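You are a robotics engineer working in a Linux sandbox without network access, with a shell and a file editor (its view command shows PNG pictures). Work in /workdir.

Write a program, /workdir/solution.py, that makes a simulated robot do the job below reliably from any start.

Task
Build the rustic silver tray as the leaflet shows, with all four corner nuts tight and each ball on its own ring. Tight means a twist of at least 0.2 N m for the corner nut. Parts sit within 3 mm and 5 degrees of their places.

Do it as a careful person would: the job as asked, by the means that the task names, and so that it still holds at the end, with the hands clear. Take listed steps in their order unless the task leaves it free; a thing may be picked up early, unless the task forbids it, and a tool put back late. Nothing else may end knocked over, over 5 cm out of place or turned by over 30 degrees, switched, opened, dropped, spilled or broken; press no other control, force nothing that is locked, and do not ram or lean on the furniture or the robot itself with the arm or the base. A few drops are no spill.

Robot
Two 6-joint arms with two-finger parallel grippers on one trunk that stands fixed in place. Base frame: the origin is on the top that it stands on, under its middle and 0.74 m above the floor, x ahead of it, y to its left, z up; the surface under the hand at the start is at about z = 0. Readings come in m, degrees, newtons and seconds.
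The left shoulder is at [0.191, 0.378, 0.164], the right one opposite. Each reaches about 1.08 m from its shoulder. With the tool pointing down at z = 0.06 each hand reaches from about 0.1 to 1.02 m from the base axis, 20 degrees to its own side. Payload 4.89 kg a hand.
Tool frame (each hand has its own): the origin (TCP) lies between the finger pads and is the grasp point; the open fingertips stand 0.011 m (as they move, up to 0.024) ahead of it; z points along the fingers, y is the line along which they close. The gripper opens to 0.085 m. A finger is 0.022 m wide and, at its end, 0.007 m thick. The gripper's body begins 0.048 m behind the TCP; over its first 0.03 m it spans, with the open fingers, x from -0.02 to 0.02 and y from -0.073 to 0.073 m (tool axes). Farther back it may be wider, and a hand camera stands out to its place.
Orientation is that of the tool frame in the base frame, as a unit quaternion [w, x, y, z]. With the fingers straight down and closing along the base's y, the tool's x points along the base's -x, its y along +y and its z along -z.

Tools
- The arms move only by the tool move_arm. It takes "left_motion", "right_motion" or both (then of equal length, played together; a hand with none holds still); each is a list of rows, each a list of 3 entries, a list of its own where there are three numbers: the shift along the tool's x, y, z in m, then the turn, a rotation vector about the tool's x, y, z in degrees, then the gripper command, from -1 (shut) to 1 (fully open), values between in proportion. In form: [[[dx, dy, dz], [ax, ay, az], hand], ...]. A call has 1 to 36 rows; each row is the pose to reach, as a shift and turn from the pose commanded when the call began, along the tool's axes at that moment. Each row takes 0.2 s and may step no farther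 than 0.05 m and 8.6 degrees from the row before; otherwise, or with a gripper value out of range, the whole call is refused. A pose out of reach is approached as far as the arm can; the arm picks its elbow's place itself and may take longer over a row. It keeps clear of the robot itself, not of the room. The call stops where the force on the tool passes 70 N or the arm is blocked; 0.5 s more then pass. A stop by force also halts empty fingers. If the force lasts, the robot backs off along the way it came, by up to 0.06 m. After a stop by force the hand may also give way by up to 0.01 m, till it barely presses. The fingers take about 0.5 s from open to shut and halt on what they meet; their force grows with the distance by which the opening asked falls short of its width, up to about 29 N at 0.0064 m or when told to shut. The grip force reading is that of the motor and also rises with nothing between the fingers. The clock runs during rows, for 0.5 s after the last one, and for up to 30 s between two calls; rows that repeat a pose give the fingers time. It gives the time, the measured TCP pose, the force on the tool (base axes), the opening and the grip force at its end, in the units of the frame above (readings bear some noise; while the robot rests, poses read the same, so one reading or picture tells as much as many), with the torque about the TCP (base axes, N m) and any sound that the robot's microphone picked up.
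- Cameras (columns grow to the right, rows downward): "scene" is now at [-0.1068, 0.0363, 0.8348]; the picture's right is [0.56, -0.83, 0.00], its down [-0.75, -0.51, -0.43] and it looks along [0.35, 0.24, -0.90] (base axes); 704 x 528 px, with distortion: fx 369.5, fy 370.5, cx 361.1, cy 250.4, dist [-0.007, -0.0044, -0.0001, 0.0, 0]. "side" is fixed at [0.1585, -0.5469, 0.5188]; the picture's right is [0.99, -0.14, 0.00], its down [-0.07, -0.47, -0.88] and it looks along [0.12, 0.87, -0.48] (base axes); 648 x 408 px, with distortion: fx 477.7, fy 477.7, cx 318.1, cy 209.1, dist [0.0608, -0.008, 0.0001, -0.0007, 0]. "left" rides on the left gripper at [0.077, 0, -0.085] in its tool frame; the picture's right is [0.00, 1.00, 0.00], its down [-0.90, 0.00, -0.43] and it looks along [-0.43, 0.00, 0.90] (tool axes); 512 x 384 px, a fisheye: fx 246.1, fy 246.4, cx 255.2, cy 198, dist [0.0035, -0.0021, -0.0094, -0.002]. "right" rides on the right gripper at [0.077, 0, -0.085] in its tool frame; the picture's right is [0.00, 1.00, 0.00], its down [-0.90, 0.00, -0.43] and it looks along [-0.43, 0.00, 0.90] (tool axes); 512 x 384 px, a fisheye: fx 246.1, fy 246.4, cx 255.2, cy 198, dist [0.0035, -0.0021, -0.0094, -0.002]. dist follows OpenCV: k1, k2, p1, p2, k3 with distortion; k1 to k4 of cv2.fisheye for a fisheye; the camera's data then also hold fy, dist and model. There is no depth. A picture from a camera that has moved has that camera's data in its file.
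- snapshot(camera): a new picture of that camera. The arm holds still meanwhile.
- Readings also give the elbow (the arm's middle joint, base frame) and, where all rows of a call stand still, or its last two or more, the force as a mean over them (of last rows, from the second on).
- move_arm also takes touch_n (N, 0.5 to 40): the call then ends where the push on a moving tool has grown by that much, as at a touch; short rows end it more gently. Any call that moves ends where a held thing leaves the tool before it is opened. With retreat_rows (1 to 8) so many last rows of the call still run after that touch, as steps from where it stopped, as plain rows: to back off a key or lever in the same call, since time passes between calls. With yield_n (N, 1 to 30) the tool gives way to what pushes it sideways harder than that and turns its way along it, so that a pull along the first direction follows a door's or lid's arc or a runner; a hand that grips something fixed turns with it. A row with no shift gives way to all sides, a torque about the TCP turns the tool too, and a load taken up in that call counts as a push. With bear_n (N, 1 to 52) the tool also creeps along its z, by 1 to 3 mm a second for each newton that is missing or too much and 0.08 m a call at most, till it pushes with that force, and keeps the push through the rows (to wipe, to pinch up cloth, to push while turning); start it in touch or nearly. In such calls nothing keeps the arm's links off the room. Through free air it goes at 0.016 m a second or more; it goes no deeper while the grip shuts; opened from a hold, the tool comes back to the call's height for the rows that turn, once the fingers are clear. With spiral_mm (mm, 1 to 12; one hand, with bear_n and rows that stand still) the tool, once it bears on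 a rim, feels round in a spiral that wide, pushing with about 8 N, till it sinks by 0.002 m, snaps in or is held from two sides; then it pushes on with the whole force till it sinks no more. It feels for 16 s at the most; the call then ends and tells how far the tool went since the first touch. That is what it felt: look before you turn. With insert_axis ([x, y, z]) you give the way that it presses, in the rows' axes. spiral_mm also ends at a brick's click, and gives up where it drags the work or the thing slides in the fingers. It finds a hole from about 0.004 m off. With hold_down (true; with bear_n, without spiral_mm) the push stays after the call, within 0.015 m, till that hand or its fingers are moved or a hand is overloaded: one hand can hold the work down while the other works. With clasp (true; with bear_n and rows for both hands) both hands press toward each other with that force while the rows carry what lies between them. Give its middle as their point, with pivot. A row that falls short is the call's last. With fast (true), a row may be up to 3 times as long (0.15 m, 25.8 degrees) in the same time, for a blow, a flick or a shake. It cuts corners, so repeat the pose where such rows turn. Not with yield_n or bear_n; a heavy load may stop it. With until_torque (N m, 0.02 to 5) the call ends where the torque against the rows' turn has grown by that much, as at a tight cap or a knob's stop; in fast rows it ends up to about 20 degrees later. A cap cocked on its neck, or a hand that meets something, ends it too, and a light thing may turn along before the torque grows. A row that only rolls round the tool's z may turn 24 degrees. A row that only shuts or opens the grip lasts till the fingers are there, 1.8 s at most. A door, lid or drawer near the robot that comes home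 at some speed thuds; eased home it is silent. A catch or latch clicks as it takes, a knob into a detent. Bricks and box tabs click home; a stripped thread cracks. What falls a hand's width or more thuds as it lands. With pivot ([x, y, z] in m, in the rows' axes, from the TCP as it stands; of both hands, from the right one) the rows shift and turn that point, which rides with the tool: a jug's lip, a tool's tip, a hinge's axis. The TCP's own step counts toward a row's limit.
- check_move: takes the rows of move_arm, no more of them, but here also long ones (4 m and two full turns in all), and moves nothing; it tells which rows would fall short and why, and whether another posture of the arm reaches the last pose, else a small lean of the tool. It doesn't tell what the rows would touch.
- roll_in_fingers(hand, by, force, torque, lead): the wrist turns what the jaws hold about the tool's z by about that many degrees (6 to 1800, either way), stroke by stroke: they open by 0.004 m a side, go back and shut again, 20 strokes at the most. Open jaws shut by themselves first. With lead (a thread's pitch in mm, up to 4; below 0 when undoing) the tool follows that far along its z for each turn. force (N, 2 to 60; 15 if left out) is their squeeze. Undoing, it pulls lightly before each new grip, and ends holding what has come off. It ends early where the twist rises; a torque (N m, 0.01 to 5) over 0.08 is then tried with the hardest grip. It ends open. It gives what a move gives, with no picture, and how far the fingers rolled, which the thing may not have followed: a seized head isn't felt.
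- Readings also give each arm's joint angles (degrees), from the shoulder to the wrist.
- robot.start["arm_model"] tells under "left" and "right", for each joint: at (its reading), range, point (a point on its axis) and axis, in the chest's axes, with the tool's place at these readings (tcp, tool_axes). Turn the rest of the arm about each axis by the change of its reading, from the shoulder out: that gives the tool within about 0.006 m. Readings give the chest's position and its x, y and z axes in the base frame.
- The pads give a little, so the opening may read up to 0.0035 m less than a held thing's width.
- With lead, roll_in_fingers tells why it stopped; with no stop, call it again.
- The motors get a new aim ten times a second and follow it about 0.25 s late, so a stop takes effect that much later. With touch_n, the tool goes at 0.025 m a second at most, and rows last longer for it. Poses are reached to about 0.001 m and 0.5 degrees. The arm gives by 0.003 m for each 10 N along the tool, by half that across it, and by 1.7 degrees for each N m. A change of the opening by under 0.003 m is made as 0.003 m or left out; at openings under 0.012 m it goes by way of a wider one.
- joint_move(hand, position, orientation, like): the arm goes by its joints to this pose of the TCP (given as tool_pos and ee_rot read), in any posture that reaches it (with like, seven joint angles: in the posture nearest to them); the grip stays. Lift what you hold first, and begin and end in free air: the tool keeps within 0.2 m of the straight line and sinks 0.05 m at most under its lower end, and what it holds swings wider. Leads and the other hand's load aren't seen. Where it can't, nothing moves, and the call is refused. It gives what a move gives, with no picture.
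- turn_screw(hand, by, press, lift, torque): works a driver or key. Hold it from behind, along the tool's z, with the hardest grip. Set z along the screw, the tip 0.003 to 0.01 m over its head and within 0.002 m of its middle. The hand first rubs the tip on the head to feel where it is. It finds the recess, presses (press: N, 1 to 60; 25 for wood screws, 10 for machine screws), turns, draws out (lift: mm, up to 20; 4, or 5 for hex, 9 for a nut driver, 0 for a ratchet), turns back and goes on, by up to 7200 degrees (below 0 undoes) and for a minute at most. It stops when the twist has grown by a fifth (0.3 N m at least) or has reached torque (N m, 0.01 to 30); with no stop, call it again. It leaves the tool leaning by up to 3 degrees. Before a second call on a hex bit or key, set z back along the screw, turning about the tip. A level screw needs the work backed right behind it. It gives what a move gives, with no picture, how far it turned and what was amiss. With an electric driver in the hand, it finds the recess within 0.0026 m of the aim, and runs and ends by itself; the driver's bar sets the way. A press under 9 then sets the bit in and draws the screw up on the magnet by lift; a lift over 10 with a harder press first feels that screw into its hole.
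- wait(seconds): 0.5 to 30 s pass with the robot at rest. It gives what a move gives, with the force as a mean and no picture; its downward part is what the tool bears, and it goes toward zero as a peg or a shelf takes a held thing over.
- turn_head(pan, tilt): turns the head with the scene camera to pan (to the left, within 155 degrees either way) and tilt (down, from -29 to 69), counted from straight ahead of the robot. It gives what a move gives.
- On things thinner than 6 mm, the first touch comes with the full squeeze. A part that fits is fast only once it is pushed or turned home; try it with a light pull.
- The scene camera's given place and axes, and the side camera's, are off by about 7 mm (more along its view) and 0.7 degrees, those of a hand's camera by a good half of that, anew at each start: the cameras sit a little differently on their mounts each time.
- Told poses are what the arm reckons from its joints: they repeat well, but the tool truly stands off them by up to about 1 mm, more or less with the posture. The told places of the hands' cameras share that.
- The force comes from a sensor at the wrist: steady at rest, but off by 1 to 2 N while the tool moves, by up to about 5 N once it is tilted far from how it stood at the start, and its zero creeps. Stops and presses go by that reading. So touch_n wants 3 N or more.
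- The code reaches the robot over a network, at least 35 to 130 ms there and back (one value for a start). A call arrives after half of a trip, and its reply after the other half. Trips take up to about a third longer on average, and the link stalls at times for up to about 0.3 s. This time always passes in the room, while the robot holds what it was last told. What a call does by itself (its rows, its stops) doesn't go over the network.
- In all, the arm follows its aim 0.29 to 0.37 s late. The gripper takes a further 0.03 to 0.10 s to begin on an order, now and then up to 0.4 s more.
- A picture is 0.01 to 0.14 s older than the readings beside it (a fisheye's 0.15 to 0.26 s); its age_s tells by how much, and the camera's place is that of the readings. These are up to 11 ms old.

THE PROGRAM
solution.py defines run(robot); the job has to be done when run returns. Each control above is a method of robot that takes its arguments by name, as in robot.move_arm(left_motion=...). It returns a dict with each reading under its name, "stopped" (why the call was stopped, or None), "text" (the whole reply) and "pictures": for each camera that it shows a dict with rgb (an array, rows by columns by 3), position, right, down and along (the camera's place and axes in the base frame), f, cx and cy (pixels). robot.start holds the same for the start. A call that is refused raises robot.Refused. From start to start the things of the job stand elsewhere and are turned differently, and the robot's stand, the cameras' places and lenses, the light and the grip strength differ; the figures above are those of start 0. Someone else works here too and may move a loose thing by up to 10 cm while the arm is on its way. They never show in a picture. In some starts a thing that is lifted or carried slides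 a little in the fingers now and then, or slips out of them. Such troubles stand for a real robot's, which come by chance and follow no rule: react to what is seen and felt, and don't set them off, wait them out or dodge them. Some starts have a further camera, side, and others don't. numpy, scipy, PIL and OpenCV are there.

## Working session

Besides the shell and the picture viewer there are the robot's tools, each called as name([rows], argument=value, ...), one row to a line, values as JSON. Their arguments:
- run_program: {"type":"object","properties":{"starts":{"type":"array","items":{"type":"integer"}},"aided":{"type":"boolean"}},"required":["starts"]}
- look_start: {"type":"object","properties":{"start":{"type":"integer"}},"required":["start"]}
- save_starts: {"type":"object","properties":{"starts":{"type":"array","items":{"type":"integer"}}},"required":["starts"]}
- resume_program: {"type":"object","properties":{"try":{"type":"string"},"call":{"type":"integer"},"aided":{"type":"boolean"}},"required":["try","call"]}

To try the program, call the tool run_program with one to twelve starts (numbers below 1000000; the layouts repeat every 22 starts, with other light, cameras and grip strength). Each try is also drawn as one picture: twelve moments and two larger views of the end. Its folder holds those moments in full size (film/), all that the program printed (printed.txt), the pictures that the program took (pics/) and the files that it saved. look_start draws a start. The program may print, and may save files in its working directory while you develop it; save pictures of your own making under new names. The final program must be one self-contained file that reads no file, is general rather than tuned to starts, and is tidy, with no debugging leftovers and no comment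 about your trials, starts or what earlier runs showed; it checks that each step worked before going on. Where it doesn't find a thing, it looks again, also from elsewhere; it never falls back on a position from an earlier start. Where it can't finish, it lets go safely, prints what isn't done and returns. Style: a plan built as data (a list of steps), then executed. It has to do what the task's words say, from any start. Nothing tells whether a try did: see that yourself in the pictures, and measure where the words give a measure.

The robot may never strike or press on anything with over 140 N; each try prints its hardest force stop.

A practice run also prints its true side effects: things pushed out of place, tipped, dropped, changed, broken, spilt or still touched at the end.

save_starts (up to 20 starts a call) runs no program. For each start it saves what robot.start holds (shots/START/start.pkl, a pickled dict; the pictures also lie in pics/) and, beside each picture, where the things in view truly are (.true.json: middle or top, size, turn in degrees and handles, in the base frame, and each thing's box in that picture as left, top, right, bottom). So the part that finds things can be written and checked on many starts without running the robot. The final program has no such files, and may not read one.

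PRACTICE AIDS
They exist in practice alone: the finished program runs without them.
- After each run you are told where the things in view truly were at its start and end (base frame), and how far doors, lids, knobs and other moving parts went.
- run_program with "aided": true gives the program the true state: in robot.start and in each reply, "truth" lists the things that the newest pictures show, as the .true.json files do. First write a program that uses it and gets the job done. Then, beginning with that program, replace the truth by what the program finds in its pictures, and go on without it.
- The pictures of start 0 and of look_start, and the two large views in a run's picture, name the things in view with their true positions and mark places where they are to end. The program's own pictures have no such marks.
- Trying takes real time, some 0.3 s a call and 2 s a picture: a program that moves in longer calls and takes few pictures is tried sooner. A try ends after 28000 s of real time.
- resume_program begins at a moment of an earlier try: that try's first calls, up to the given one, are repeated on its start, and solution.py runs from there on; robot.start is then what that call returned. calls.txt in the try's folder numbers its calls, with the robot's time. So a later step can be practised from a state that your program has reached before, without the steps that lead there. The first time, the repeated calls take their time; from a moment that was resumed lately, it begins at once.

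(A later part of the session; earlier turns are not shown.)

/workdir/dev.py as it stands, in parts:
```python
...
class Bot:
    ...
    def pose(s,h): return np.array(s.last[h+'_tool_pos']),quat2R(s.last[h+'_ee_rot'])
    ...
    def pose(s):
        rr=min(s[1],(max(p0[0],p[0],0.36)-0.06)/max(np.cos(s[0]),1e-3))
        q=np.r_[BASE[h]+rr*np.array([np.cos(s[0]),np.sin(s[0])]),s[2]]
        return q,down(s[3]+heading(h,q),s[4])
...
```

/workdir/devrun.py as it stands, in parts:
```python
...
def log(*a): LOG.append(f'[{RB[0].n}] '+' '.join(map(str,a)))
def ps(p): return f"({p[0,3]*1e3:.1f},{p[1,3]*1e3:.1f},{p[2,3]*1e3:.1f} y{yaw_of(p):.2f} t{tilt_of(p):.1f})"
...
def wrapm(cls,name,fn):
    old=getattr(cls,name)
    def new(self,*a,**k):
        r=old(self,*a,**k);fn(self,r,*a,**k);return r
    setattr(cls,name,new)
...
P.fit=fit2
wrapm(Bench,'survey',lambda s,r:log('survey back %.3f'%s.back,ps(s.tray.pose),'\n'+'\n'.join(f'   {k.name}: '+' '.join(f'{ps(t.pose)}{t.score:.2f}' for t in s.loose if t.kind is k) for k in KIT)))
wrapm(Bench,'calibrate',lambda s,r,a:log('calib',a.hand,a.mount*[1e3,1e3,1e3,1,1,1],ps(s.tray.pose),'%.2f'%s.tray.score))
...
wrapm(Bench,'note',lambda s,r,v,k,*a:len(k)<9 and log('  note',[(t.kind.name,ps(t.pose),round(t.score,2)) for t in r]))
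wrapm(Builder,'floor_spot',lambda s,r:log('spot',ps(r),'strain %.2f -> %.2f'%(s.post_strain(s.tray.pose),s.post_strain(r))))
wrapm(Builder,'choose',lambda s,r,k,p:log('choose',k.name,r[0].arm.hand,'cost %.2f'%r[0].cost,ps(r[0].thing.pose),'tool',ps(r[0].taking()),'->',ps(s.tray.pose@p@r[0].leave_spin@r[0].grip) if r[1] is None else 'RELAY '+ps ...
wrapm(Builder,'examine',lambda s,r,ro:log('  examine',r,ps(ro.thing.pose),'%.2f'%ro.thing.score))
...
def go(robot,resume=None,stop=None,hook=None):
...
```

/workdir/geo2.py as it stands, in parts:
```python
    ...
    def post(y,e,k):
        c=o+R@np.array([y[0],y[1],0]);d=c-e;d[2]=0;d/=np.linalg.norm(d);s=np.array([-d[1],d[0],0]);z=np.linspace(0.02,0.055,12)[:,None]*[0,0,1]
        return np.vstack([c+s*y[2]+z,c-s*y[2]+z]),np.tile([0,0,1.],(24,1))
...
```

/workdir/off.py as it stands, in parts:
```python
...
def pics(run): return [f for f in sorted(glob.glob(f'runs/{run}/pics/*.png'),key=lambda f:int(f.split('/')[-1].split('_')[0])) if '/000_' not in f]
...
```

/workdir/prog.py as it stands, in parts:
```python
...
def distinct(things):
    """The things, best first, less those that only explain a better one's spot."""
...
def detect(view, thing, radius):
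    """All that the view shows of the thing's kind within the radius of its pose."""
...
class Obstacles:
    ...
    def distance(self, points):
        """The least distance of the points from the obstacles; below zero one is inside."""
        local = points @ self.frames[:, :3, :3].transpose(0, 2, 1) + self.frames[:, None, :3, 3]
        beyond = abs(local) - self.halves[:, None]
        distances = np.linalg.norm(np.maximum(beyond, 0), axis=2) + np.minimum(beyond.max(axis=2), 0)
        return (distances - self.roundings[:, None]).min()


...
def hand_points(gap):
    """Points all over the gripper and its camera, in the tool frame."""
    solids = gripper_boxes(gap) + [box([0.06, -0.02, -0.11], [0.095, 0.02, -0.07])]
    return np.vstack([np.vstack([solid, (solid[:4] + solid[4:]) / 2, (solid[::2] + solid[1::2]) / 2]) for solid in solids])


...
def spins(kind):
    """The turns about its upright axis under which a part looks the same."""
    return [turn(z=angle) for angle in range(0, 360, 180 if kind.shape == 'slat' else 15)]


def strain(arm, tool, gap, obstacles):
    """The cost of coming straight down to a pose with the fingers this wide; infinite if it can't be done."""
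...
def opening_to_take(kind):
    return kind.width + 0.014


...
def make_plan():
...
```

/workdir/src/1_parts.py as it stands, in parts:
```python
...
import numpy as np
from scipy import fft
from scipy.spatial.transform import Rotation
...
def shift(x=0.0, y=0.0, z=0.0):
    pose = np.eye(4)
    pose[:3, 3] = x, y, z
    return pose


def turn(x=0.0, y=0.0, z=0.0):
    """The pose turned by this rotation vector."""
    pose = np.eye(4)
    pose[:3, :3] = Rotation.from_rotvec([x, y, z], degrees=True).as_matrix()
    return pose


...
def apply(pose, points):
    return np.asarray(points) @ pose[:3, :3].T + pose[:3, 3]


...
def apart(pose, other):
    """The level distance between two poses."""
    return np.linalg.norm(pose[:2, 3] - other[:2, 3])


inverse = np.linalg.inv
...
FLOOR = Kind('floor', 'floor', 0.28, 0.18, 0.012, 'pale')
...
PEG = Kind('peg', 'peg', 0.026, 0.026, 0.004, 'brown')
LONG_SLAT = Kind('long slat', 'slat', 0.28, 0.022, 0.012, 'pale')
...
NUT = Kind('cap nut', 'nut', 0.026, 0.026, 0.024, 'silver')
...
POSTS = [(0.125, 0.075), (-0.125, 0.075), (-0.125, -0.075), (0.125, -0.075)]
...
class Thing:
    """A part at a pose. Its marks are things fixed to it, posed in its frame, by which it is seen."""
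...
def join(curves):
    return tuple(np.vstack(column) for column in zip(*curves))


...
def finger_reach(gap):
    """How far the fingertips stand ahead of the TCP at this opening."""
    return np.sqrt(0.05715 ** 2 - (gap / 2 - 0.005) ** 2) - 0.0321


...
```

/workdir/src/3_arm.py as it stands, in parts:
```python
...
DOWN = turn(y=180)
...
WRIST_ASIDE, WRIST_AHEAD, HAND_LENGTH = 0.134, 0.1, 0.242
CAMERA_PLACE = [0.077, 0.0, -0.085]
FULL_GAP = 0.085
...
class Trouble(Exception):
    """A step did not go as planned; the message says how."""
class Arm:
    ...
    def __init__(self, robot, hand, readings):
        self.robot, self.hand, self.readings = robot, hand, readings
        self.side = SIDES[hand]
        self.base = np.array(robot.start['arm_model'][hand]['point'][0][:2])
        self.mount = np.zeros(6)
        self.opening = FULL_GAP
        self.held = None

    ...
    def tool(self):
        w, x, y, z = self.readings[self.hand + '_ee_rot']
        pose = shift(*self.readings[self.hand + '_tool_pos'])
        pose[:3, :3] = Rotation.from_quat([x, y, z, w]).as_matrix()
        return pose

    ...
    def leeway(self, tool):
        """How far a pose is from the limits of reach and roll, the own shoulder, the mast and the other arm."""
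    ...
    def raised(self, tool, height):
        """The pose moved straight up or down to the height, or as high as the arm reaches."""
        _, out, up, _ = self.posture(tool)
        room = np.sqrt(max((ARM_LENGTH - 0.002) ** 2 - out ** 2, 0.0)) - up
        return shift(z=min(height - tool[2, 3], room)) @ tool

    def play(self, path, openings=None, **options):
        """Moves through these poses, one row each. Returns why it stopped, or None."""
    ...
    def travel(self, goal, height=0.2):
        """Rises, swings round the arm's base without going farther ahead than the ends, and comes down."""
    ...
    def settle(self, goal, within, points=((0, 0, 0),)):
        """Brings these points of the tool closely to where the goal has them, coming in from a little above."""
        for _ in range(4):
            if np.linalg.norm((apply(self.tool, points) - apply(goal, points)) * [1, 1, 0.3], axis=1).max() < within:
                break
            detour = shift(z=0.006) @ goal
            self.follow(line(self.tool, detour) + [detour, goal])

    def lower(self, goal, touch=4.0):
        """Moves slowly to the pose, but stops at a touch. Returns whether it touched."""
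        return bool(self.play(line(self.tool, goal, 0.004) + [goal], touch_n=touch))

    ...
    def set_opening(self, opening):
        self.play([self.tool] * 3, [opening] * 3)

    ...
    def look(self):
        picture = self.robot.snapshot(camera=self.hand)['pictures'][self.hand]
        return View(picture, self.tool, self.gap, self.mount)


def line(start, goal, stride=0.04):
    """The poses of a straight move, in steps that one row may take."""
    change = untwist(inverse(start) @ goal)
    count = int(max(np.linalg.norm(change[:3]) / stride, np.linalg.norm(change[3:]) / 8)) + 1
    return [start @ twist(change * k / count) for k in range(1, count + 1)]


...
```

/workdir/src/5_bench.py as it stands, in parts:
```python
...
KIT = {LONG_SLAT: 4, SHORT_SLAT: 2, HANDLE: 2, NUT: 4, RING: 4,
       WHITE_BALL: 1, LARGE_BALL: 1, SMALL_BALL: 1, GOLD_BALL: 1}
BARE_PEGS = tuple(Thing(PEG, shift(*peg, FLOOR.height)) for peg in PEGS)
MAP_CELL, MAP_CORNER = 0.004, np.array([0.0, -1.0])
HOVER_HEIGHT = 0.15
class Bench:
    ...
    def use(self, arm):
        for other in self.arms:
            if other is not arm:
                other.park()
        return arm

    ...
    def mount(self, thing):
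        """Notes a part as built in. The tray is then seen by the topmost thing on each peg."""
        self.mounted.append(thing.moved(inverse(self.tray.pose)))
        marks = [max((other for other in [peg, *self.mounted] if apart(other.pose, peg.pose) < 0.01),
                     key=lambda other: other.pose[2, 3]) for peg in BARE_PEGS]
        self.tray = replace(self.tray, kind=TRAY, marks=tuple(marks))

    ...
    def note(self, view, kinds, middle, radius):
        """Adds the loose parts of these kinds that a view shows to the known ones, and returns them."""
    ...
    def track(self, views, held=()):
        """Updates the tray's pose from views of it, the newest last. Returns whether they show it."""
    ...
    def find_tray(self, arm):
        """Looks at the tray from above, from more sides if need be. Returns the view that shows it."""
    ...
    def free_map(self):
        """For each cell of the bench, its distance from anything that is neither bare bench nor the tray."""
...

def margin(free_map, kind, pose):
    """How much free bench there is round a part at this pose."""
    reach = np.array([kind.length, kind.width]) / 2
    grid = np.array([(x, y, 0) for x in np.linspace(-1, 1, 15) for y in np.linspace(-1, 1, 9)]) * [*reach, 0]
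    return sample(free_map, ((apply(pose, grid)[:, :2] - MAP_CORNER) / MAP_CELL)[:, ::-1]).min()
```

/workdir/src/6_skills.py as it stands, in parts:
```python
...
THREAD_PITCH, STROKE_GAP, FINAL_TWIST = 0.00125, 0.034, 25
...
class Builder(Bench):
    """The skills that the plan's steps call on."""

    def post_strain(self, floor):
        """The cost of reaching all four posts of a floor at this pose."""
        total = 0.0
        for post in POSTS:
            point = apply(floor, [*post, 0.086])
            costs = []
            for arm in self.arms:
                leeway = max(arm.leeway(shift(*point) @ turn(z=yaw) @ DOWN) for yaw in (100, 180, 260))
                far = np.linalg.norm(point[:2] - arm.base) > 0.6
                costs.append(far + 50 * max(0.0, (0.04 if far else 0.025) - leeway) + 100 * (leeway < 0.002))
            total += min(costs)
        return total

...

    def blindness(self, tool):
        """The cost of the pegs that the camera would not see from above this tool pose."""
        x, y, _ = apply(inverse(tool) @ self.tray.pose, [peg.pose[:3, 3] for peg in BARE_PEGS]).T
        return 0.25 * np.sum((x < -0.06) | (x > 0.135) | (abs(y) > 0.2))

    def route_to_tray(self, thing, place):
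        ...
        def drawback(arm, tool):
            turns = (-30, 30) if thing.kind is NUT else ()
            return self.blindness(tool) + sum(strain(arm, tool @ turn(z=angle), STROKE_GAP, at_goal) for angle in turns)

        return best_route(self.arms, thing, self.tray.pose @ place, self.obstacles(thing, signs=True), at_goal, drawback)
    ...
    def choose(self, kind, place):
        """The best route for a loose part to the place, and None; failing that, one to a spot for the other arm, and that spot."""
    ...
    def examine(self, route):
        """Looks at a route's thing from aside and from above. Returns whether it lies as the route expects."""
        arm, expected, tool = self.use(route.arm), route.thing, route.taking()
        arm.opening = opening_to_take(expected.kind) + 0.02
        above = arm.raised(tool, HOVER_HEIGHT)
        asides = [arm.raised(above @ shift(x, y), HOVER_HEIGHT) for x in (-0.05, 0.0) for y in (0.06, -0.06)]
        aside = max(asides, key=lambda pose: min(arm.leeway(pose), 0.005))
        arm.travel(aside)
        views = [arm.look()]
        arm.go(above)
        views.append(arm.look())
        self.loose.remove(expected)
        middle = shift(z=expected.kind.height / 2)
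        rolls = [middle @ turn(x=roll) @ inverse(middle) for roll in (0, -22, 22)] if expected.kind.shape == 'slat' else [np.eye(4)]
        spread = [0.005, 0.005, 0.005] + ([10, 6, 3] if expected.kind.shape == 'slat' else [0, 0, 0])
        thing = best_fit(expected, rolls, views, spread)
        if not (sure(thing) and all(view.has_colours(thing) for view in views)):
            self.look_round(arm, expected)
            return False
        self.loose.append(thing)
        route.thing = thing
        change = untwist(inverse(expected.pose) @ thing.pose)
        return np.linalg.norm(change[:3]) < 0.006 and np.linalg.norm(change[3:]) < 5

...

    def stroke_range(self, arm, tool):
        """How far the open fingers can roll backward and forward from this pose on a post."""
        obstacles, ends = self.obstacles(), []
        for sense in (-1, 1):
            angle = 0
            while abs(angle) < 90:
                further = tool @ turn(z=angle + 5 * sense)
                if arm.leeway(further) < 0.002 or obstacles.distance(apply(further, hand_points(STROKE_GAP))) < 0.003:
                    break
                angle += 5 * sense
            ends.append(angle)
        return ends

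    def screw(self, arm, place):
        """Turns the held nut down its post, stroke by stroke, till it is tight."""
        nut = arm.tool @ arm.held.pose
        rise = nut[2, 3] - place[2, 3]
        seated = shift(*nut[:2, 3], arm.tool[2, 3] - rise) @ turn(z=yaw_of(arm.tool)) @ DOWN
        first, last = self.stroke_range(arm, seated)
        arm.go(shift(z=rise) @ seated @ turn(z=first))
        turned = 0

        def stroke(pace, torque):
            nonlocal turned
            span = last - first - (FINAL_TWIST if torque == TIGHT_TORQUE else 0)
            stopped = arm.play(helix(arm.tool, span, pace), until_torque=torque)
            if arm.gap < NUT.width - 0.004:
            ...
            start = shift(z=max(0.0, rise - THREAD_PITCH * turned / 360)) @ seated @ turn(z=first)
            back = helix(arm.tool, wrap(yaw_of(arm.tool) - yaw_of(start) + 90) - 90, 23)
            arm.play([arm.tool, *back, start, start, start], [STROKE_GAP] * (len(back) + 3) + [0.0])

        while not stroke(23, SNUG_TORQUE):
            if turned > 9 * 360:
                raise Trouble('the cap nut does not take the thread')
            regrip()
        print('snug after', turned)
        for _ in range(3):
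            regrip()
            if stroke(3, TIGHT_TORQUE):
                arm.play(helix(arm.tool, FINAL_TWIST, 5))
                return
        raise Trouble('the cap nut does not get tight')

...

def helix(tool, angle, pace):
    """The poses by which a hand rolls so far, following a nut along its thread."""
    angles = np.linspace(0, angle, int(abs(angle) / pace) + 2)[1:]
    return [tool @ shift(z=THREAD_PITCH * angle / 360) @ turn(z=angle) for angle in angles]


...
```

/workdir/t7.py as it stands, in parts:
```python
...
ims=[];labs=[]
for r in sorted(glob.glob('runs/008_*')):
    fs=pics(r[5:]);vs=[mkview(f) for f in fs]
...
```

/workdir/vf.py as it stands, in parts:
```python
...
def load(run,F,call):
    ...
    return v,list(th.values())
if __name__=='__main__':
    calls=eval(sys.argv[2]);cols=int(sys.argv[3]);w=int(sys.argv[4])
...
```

View /workdir/v/m1.png

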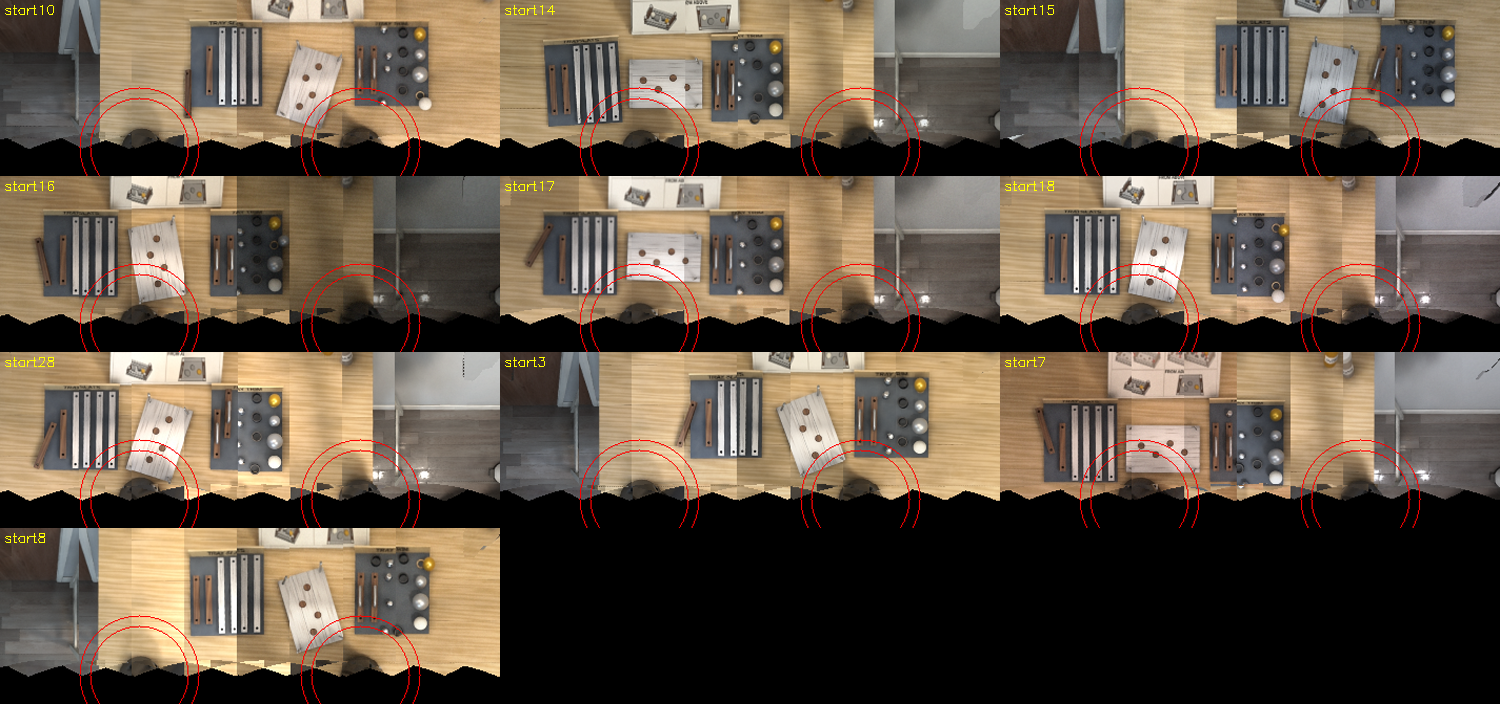

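```bash
cd /workdir && python3 - <<'EOF'
p='src/6_skills.py';s=open(p).read()
a=s.index('    def post_strain(');b=s.index('    def blindness(')
s=s[:a]+'''    def post_strain(self, floors):
        """The cost of working on the four posts of a floor at each of these poses."""
        posts = (floors @ np.array([(*post, 0, 1) for post in POSTS]).T)[..., :2, :]
        out = np.min([np.linalg.norm(posts - arm.base[:, None], axis=-2) for arm in self.arms], axis=0)
        return (np.interp(out, [SHOULDER_SWEEP, 0.228, 0.232, 0.28], [5, 3, 1.5, 0]) + 100 * (out < SHOULDER_SWEEP)).sum(axis=-1)

    def floor_path(self):
        """The poses by which the floor slides and turns over bare bench to where its posts are easiest to reach."""
        steps = np.arange(-16, 17)
        slides = np.array([[shift(x, y) for y in 0.01 * steps] for x in 0.01 * steps])
        poses = slides[:, :, None] @ np.array([self.tray.pose @ turn(z=yaw) for yaw in 6.5 * steps])
        room = margin(self.free_map(), FLOOR, poses)
        toll = 4 * np.maximum(0.02 - room, 0) + 2 * (room < 0.003)
        lengths = 0.03 * np.linalg.norm(np.indices((3, 3, 3)) - 1, axis=0)
        effort = np.full(room.shape, 1e6)
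        effort[16, 16, 16] = 0
        for _ in range(80):
            effort = np.minimum(effort, ndimage.grey_erosion(effort, structure=-lengths, mode='nearest') + toll)
        cost = effort + self.post_strain(poses) + 60 * np.maximum(0.026 - room, 0) + 10 * (room < 0.01) + 0.4 * (effort > 0)
        cells = [np.array(np.unravel_index(cost.argmin(), cost.shape))]
        effort = np.pad(effort, 1, constant_values=1e6)
        while (cells[-1] != 16).any():
            x, y, yaw = cells[-1]
            around = effort[x:x + 3, y:y + 3, yaw:yaw + 3] + np.where(lengths > 0, lengths, 1e6)
            cells.append(cells[-1] + np.unravel_index(around.argmin(), around.shape) - 1)
        return [poses[tuple(cell)] for cell in reversed(cells)]

    def slide_floor(self, path):
        """Takes the floor by a middle peg along the path, as far as one grip allows."""
        obstacles, gap, options = self.obstacles(), PEG.width + 0.012, []
        for arm, peg, spin in itertools.product(self.arms, BARE_PEGS[1:3], spins(PEG)):
            grip = peg.pose @ spin @ shift(z=finger_reach(gap)) @ DOWN
            way = list(itertools.takewhile(lambda tool: arm.leeway(tool) > 0.002, (floor @ grip for floor in path)))
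            if len(way) > 1:
                cost = strain(arm, way[0], gap, obstacles) + self.blindness(way[0]) + apart(way[-1], shift(*arm.base))
                options.append((cost - len(way), arm, grip, len(way)))
        if not options:
            raise Trouble('no peg of the floor is within reach')
        _, arm, grip, count = min(options, key=lambda option: option[0])
        self.use(arm).opening = gap
        arm.travel(arm.raised(path[0] @ grip, HOVER_HEIGHT))
        if self.track([arm.look()]) and np.linalg.norm(self.tray.pose[:2] - path[0][:2], axis=0).max() < 0.02:
            arm.settle(shift(z=0.012) @ self.tray.pose @ grip, 0.001)
            arm.lower(shift(z=-0.004) @ self.tray.pose @ grip)
            arm.set_opening(0.0)
            if abs(arm.gap - PEG.width) < 0.004:
                grip = inverse(self.tray.pose) @ shift(z=0.0005) @ arm.tool
                way = [floor @ grip for floor in path[1:count]]
                arm.play([pose for ends in zip([arm.tool, *way], way) for pose in line(*ends, 0.008)], touch_n=15)
                self.tray = replace(self.tray, pose=arm.tool @ inverse(grip))
            arm.set_opening(gap)
            arm.go(arm.raised(arm.tool, HOVER_HEIGHT))
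        self.find_tray(arm)

    def position_floor(self):
        """Moves the floor to where every post is within reach and clear of the arms' shoulders."""
        for _ in range(4):
            path = self.floor_path()
            if len(path) == 1:
                break
            self.slide_floor(path)
        if self.post_strain(self.tray.pose) >= 100:
            raise Trouble('the floor still lies too near an arm')

'''+s[b:]
s=s.replace("arm.opening = opening_to_take(expected.kind) + 0.02","arm.opening = min(opening_to_take(expected.kind) + 0.02, FULL_GAP)")
s=s.replace("""            turns = (-30, 30) if thing.kind is NUT else ()
            return self.blindness(tool) + sum(strain(arm, tool @ turn(z=angle), STROKE_GAP, at_goal) for angle in turns)
""","""            if thing.kind is not NUT:
                return self.blindness(tool)
            first, last = stroke_range(arm, tool, at_goal)
            return self.blindness(tool) + (200 / (last - first) if last - first > 2 * FINAL_TWIST else np.inf)
""")
a=s.index('    def stroke_range(');b=s.index('    def screw(')
s=s[:a]+s[b:]
s=s.replace("first, last = self.stroke_range(arm, seated)","first, last = stroke_range(arm, seated, self.obstacles())")
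s=s.replace('''def helix(''','''def stroke_range(arm, tool, obstacles):
    """How far the open fingers can roll backward and forward from this pose on a post."""
    def free(angle):
        rolled = tool @ turn(z=angle)
        return arm.leeway(rolled) > 0.001 and obstacles.distance(apply(rolled, hand_points(STROKE_GAP))) > 0.002

    return [max(itertools.takewhile(free, range(0, 91 * sense, 10 * sense)), key=abs, default=0) for sense in (-1, 1)]


def helix(''')
s=s.replace("        print('snug after', turned)\n","")
open(p,'w').write(s)

p='src/5_bench.py';s=open(p).read()
a=s.index('def margin(')
s=s[:a]+'''def margin(free_map, kind, poses):
    """How much free bench there is round a part at each of these poses."""
    grid = [(x * kind.length / 2, y * kind.width / 2, 0, 1) for x in np.linspace(-1, 1, 15) for y in np.linspace(-1, 1, 9)]
    x, y = np.moveaxis((poses[..., :2, :] @ np.transpose(grid) - MAP_CORNER[:, None]) / MAP_CELL, -2, 0)
    return ndimage.map_coordinates(free_map, [x, y], order=1).min(axis=-1)
'''
open(p,'w').write(s)
p='src/1_parts.py';s=open(p).read()
s=s.replace("from scipy import fft","from scipy import fft, ndimage")
open(p,'w').write(s)
p='src/3_arm.py';s=open(p).read()
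s=s.replace("CAMERA_PLACE =","SHOULDER_SWEEP = 0.19\nCAMERA_PLACE =")
open(p,'w').write(s)
p='devrun.py';s=open(p).read()
a=s.index("wrapm(Builder,'floor_spot'");b=s.index("wrapm(Builder,'choose'")
s=s[:a]+"wrapm(Builder,'floor_path',lambda s,r:log('path',len(r),ps(r[0]),ps(r[-1]),'strain %.2f -> %.2f'%(s.post_strain(r[0]),s.post_strain(r[-1]))))\n"+s[b:]
open(p,'w').write(s)
EOF
python3 build.py; cat > sim1.py <<'EOF'
"""offline: survey cache + plan feasibility"""
import sys,pickle,os,time
from off import *
import devrun
from devrun import ps
class FR:
    start={'arm_model':{'left':{'point':[[.06,.42]]},'right':{'point':[[.06,-.42]]}}};n=0
devrun.RB[0]=FR
def bench(r):
    b=Builder(FR);fs=pics(r[5:]);b.overviews=[v for v in map(mkview,fs) if v.tool[2,3]>.27]
    c=r+'/cache.pkl'
    if not os.path.exists(c):
        fl=[f for v in b.overviews for f in detect(v,Thing(FLOOR,shift(*v.tool[:2,3]),marks=BARE_PEGS),.2)]
        b.tray=distinct(fl)[0];seen=[]
        for v in b.overviews: seen+=b.note(v,KIT,v.tool[:2,3],.23)
        ends=[abs(t.pose[0,0])*.14+t.pose[0,3] for t in seen if t.kind is LONG_SLAT];b.back=np.median(ends)+.012
        seen=distinct(t for t in seen if t.pose[0,3]<b.back+.01)
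        b.loose=[t for k,n in KIT.items() for t in [t for t in seen if t.kind is k][:n]]
        pickle.dump((b.tray,b.back,b.loose),open(c,'wb'))
    b.tray,b.back,b.loose=pickle.load(open(c,'rb'));return b
if __name__=='__main__':
  ims=[]
  for r in sorted(glob.glob('runs/008_*')):
    if len(sys.argv)>1 and r.split('start')[1] not in sys.argv[1:]: continue
    b=bench(r);t0=time.time();path=b.floor_path();t1=time.time()-t0;fm=b.free_map()
    print(r[9:],'back %.3f'%b.back,len(b.loose),ps(path[0]),'->',ps(path[-1]),len(path),'strain %.1f'%b.post_strain(path[-1]),'room %.3f min %.3f'%(margin(fm,FLOOR,path[-1]),margin(fm,FLOOR,np.array(path[1:] or path)).min()),'%.1fs'%t1)
    b.tray=replace(b.tray,pose=path[-1]);out=[]
    for st in make_plan()[2:]:
        k,pl=st.arguments;t0=time.time()
        if not any(t.kind is k for t in b.loose): out.append('none');continue
        try: ro,spot=b.choose(k,pl)
        except Trouble: out.append('FAIL');continue
        s=ro.arm.hand[0]+'%.1f'%ro.cost
        b.loose.remove(ro.thing)
        if spot is not None:
            ro=b.route_to_tray(Thing(k,spot),pl);s+='>'+ro.arm.hand[0]+'%.1f'%ro.cost
        if k is NUT:
            f,l=stroke_range(ro.arm,b.tray.pose@pl@ro.leave_spin@ro.grip,b.obstacles());s+=f'({l-f},{time.time()-t0:.0f}s)'
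        out.append(s);b.mount(Thing(k,b.tray.pose@pl))
    print('   ',' '.join(out),flush=True)
EOF
timeout 570 python3 sim1.py
```

```text
start10 back 0.516 20 (290.8,-223.0,-2.7 y-17.24 t0.0) -> (390.8,-213.0,-2.7 y-82.24 t0.0) 11 strain 0.0 room 0.026 min 0.007 0.5sTraceback (most recent call last):
  File "/workdir/sim1.py", line 31, in <module>
    try: ro,spot=b.choose(k,pl)
                 ~~~~~~~~^^^^^^
  File "/workdir/devrun.py", line 26, in new
    r=old(self,*a,**k);fn(self,r,*a,**k);return r
  File "/workdir/prog.py", line 1082, in choose
    things = self.search(kind)
  File "/workdir/prog.py", line 946, in search
    for arm in sorted(self.arms, key=lambda arm: -arm.tool[0, 3]):
               ~~~~~~^^^^^^^^^^^^^^^^^^^^^^^^^^^^^^^^^^^^^^^^^^^^
  File "/workdir/prog.py", line 946, in <lambda>
    for arm in sorted(self.arms, key=lambda arm: -arm.tool[0, 3]):
                                                  ^^^^^^^^
  File "/workdir/prog.py", line 538, in tool
    w, x, y, z = self.readings[self.hand + '_ee_rot']
                 ~~~~~~~~~~~~~^^^^^^^^^^^^^^^^^^^^^^^
KeyError: 'left_ee_rot'
```

```bash
cd /workdir && sed -i "s/start={'arm_model'/start={**pickle.load(open('shots\/16\/start.pkl','rb')),'arm_model'/" sim1.py && (timeout 570 python3 sim1.py 10 14 15 16 17 > v/a.txt 2>&1 & timeout 570 python3 sim1.py 18 28 3 7 8 > v/b.txt 2>&1; wait); cat v/a.txt v/b.txt
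```

```text
start10 back 0.516 20 (290.8,-223.0,-2.7 y-17.24 t0.0) -> (390.8,-213.0,-2.7 y-82.24 t0.0) 11 strain 0.0 room 0.026 min 0.007 1.0s
    r1.5 r1.3 r1.0 r1.2 r1.7 r1.3 r4.0 r2.3 r3.5(100,1s) r3.7(100,0s) r4.2(100,0s) FAIL r1.5 r1.1 r1.1 r2.0 r1.3 r0.9 r1.0 r1.2
start14 back 0.454 20 (299.7,322.8,0.2 y-90.24 t0.0) -> (379.7,332.8,0.2 y-90.24 t0.0) 9 strain 1.0 room 0.026 min 0.026 0.7s
    l1.6 l1.1 l1.2 l0.9 l1.9 l1.4 l2.3 l1.2 l3.4(100,1s) l3.3(100,0s) l3.7(80,0s) l3.9(100,0s) l1.2 l1.0 l1.2 l4.0 l1.1 l0.8 l0.9 l1.3
start15 back 0.518 20 (302.6,-298.9,1.2 y-10.83 t0.0) -> (442.6,-298.9,1.2 y-88.83 t0.0) 15 strain 0.0 room 0.021 min 0.005 0.8s
    r1.8 r1.2 r1.2 r1.2 r1.7 r1.2 r1.2 r6.2 r3.6(100,1s) r3.7(100,0s) r3.9(100,0s) r4.1(100,0s) r1.6 r1.1 r1.2 r2.4 r1.3 r0.9 r1.1 r1.2
start16 back 0.465 20 (294.9,354.1,1.9 y9.88 t0.0) -> (364.9,334.1,1.9 y81.38 t0.0) 12 strain 0.8 room 0.023 min 0.008 0.5s
    l1.4 l1.4 l0.9 l1.0 l1.3 l1.9 l2.3 l1.1 l3.3(90,1s) l3.7(100,1s) l3.5(100,0s) l3.3(100,0s) l1.2 l1.1 l0.9 l6.2 l1.1 l0.9 l0.8 l1.2
start17 back 0.469 20 (311.2,328.8,-2.7 y87.98 t0.0) -> (371.2,338.8,-2.7 y87.98 t0.0) 7 strain 1.1 room 0.030 min 0.030 0.7s
    l1.1 l1.4 l0.9 l1.0 l1.3 l1.8 l3.7 l1.3 l3.6(100,1s) l3.7(100,1s) l3.3(100,1s) l4.5(100,0s) l1.4 l1.0 l0.9 l1.3 l1.1 l0.9 l0.8 l1.1
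start18 back 0.471 20 (296.2,352.3,-0.7 y-12.10 t0.0) -> (386.2,332.3,-0.7 y-90.10 t0.0) 13 strain 0.8 room 0.028 min 0.008 0.8s
    l1.6 l1.2 l1.3 l0.9 l1.4 l1.5 l3.0 l1.2 l3.4(100,1s) l3.4(100,1s) l3.6(80,0s) l3.8(100,0s) l1.3 l0.9 l1.0 l1.4 l1.1 l0.8 l1.0 l1.2
start28 back 0.474 20 (286.7,347.2,-2.0 y-17.78 t0.0) -> (376.7,327.2,-2.0 y-95.78 t0.0) 13 strain 0.7 room 0.024 min 0.009 0.6s
    l1.4 l1.1 l1.2 l1.0 l1.9 l1.1 l3.0 l1.2 l3.4(100,1s) l3.4(100,1s) l3.7(80,0s) l3.8(100,0s) l1.2 l1.0 l1.1 l2.1 l1.1 l0.8 l0.9 l1.1
start3 back 0.520 20 (309.3,-229.0,-1.9 y20.22 t0.0) -> (419.3,-219.0,-1.9 y85.22 t0.0) 12 strain 0.0 room 0.028 min 0.007 0.7s
    r1.3 r1.6 r1.3 r3.4 r1.2 r1.5 r3.6 r1.2 r4.0(100,1s) r3.8(100,0s) r3.6(100,0s) FAIL r1.4 r1.2 r1.1 r2.2 r1.2 r1.0 r1.0 r1.4
start7 back 0.425 19 (251.5,333.0,-4.2 y-90.28 t0.0) -> (341.5,353.0,-4.2 y-90.28 t0.0) 10 strain 3.7 room 0.019 min 0.019 0.6s
    l1.5 l2.6 l1.1 l0.9 l1.9 l2.4 l2.0 l1.0 l3.3(100,1s) l3.4(100,0s) FAIL none l1.1 l0.9 l1.0 l1.9 l1.0 l0.7 l0.9 l1.1
start8 back 0.517 20 (308.3,-227.6,1.9 y16.53 t0.0) -> (408.3,-217.6,1.9 y88.03 t0.0) 12 strain 0.0 room 0.031 min 0.007 0.6s
    r1.3 r1.6 r1.4 r2.4 r1.2 r1.5 r4.4 r1.2 r3.8(100,0s) r3.7(100,0s) r3.9(100,0s) FAIL r1.3 r1.1 r1.2 r3.5 r1.1 r1.0 r1.0 r1.4
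```

```bash
cd /workdir && ls && wc -l src/*.py
```

```text
__pycache__
build.py
dev.py
devrun.py
ev1.py
ev2.py
geo.py
geo2.py
lg.sh
montage.py
off.py
pics
prog.py
runs
shots
show.py
sim1.py
solution.py
src
st.sh
start0
t1.py
t2.py
t3.py
t4.py
t5.py
t6.py
t7.py
v
vf.py
x.npy
  264 src/1_parts.py
  242 src/2_vision.py
  176 src/3_arm.py
  113 src/4_grips.py
  182 src/5_bench.py
  353 src/6_skills.py
   53 src/7_plan.py
 1383 total
```

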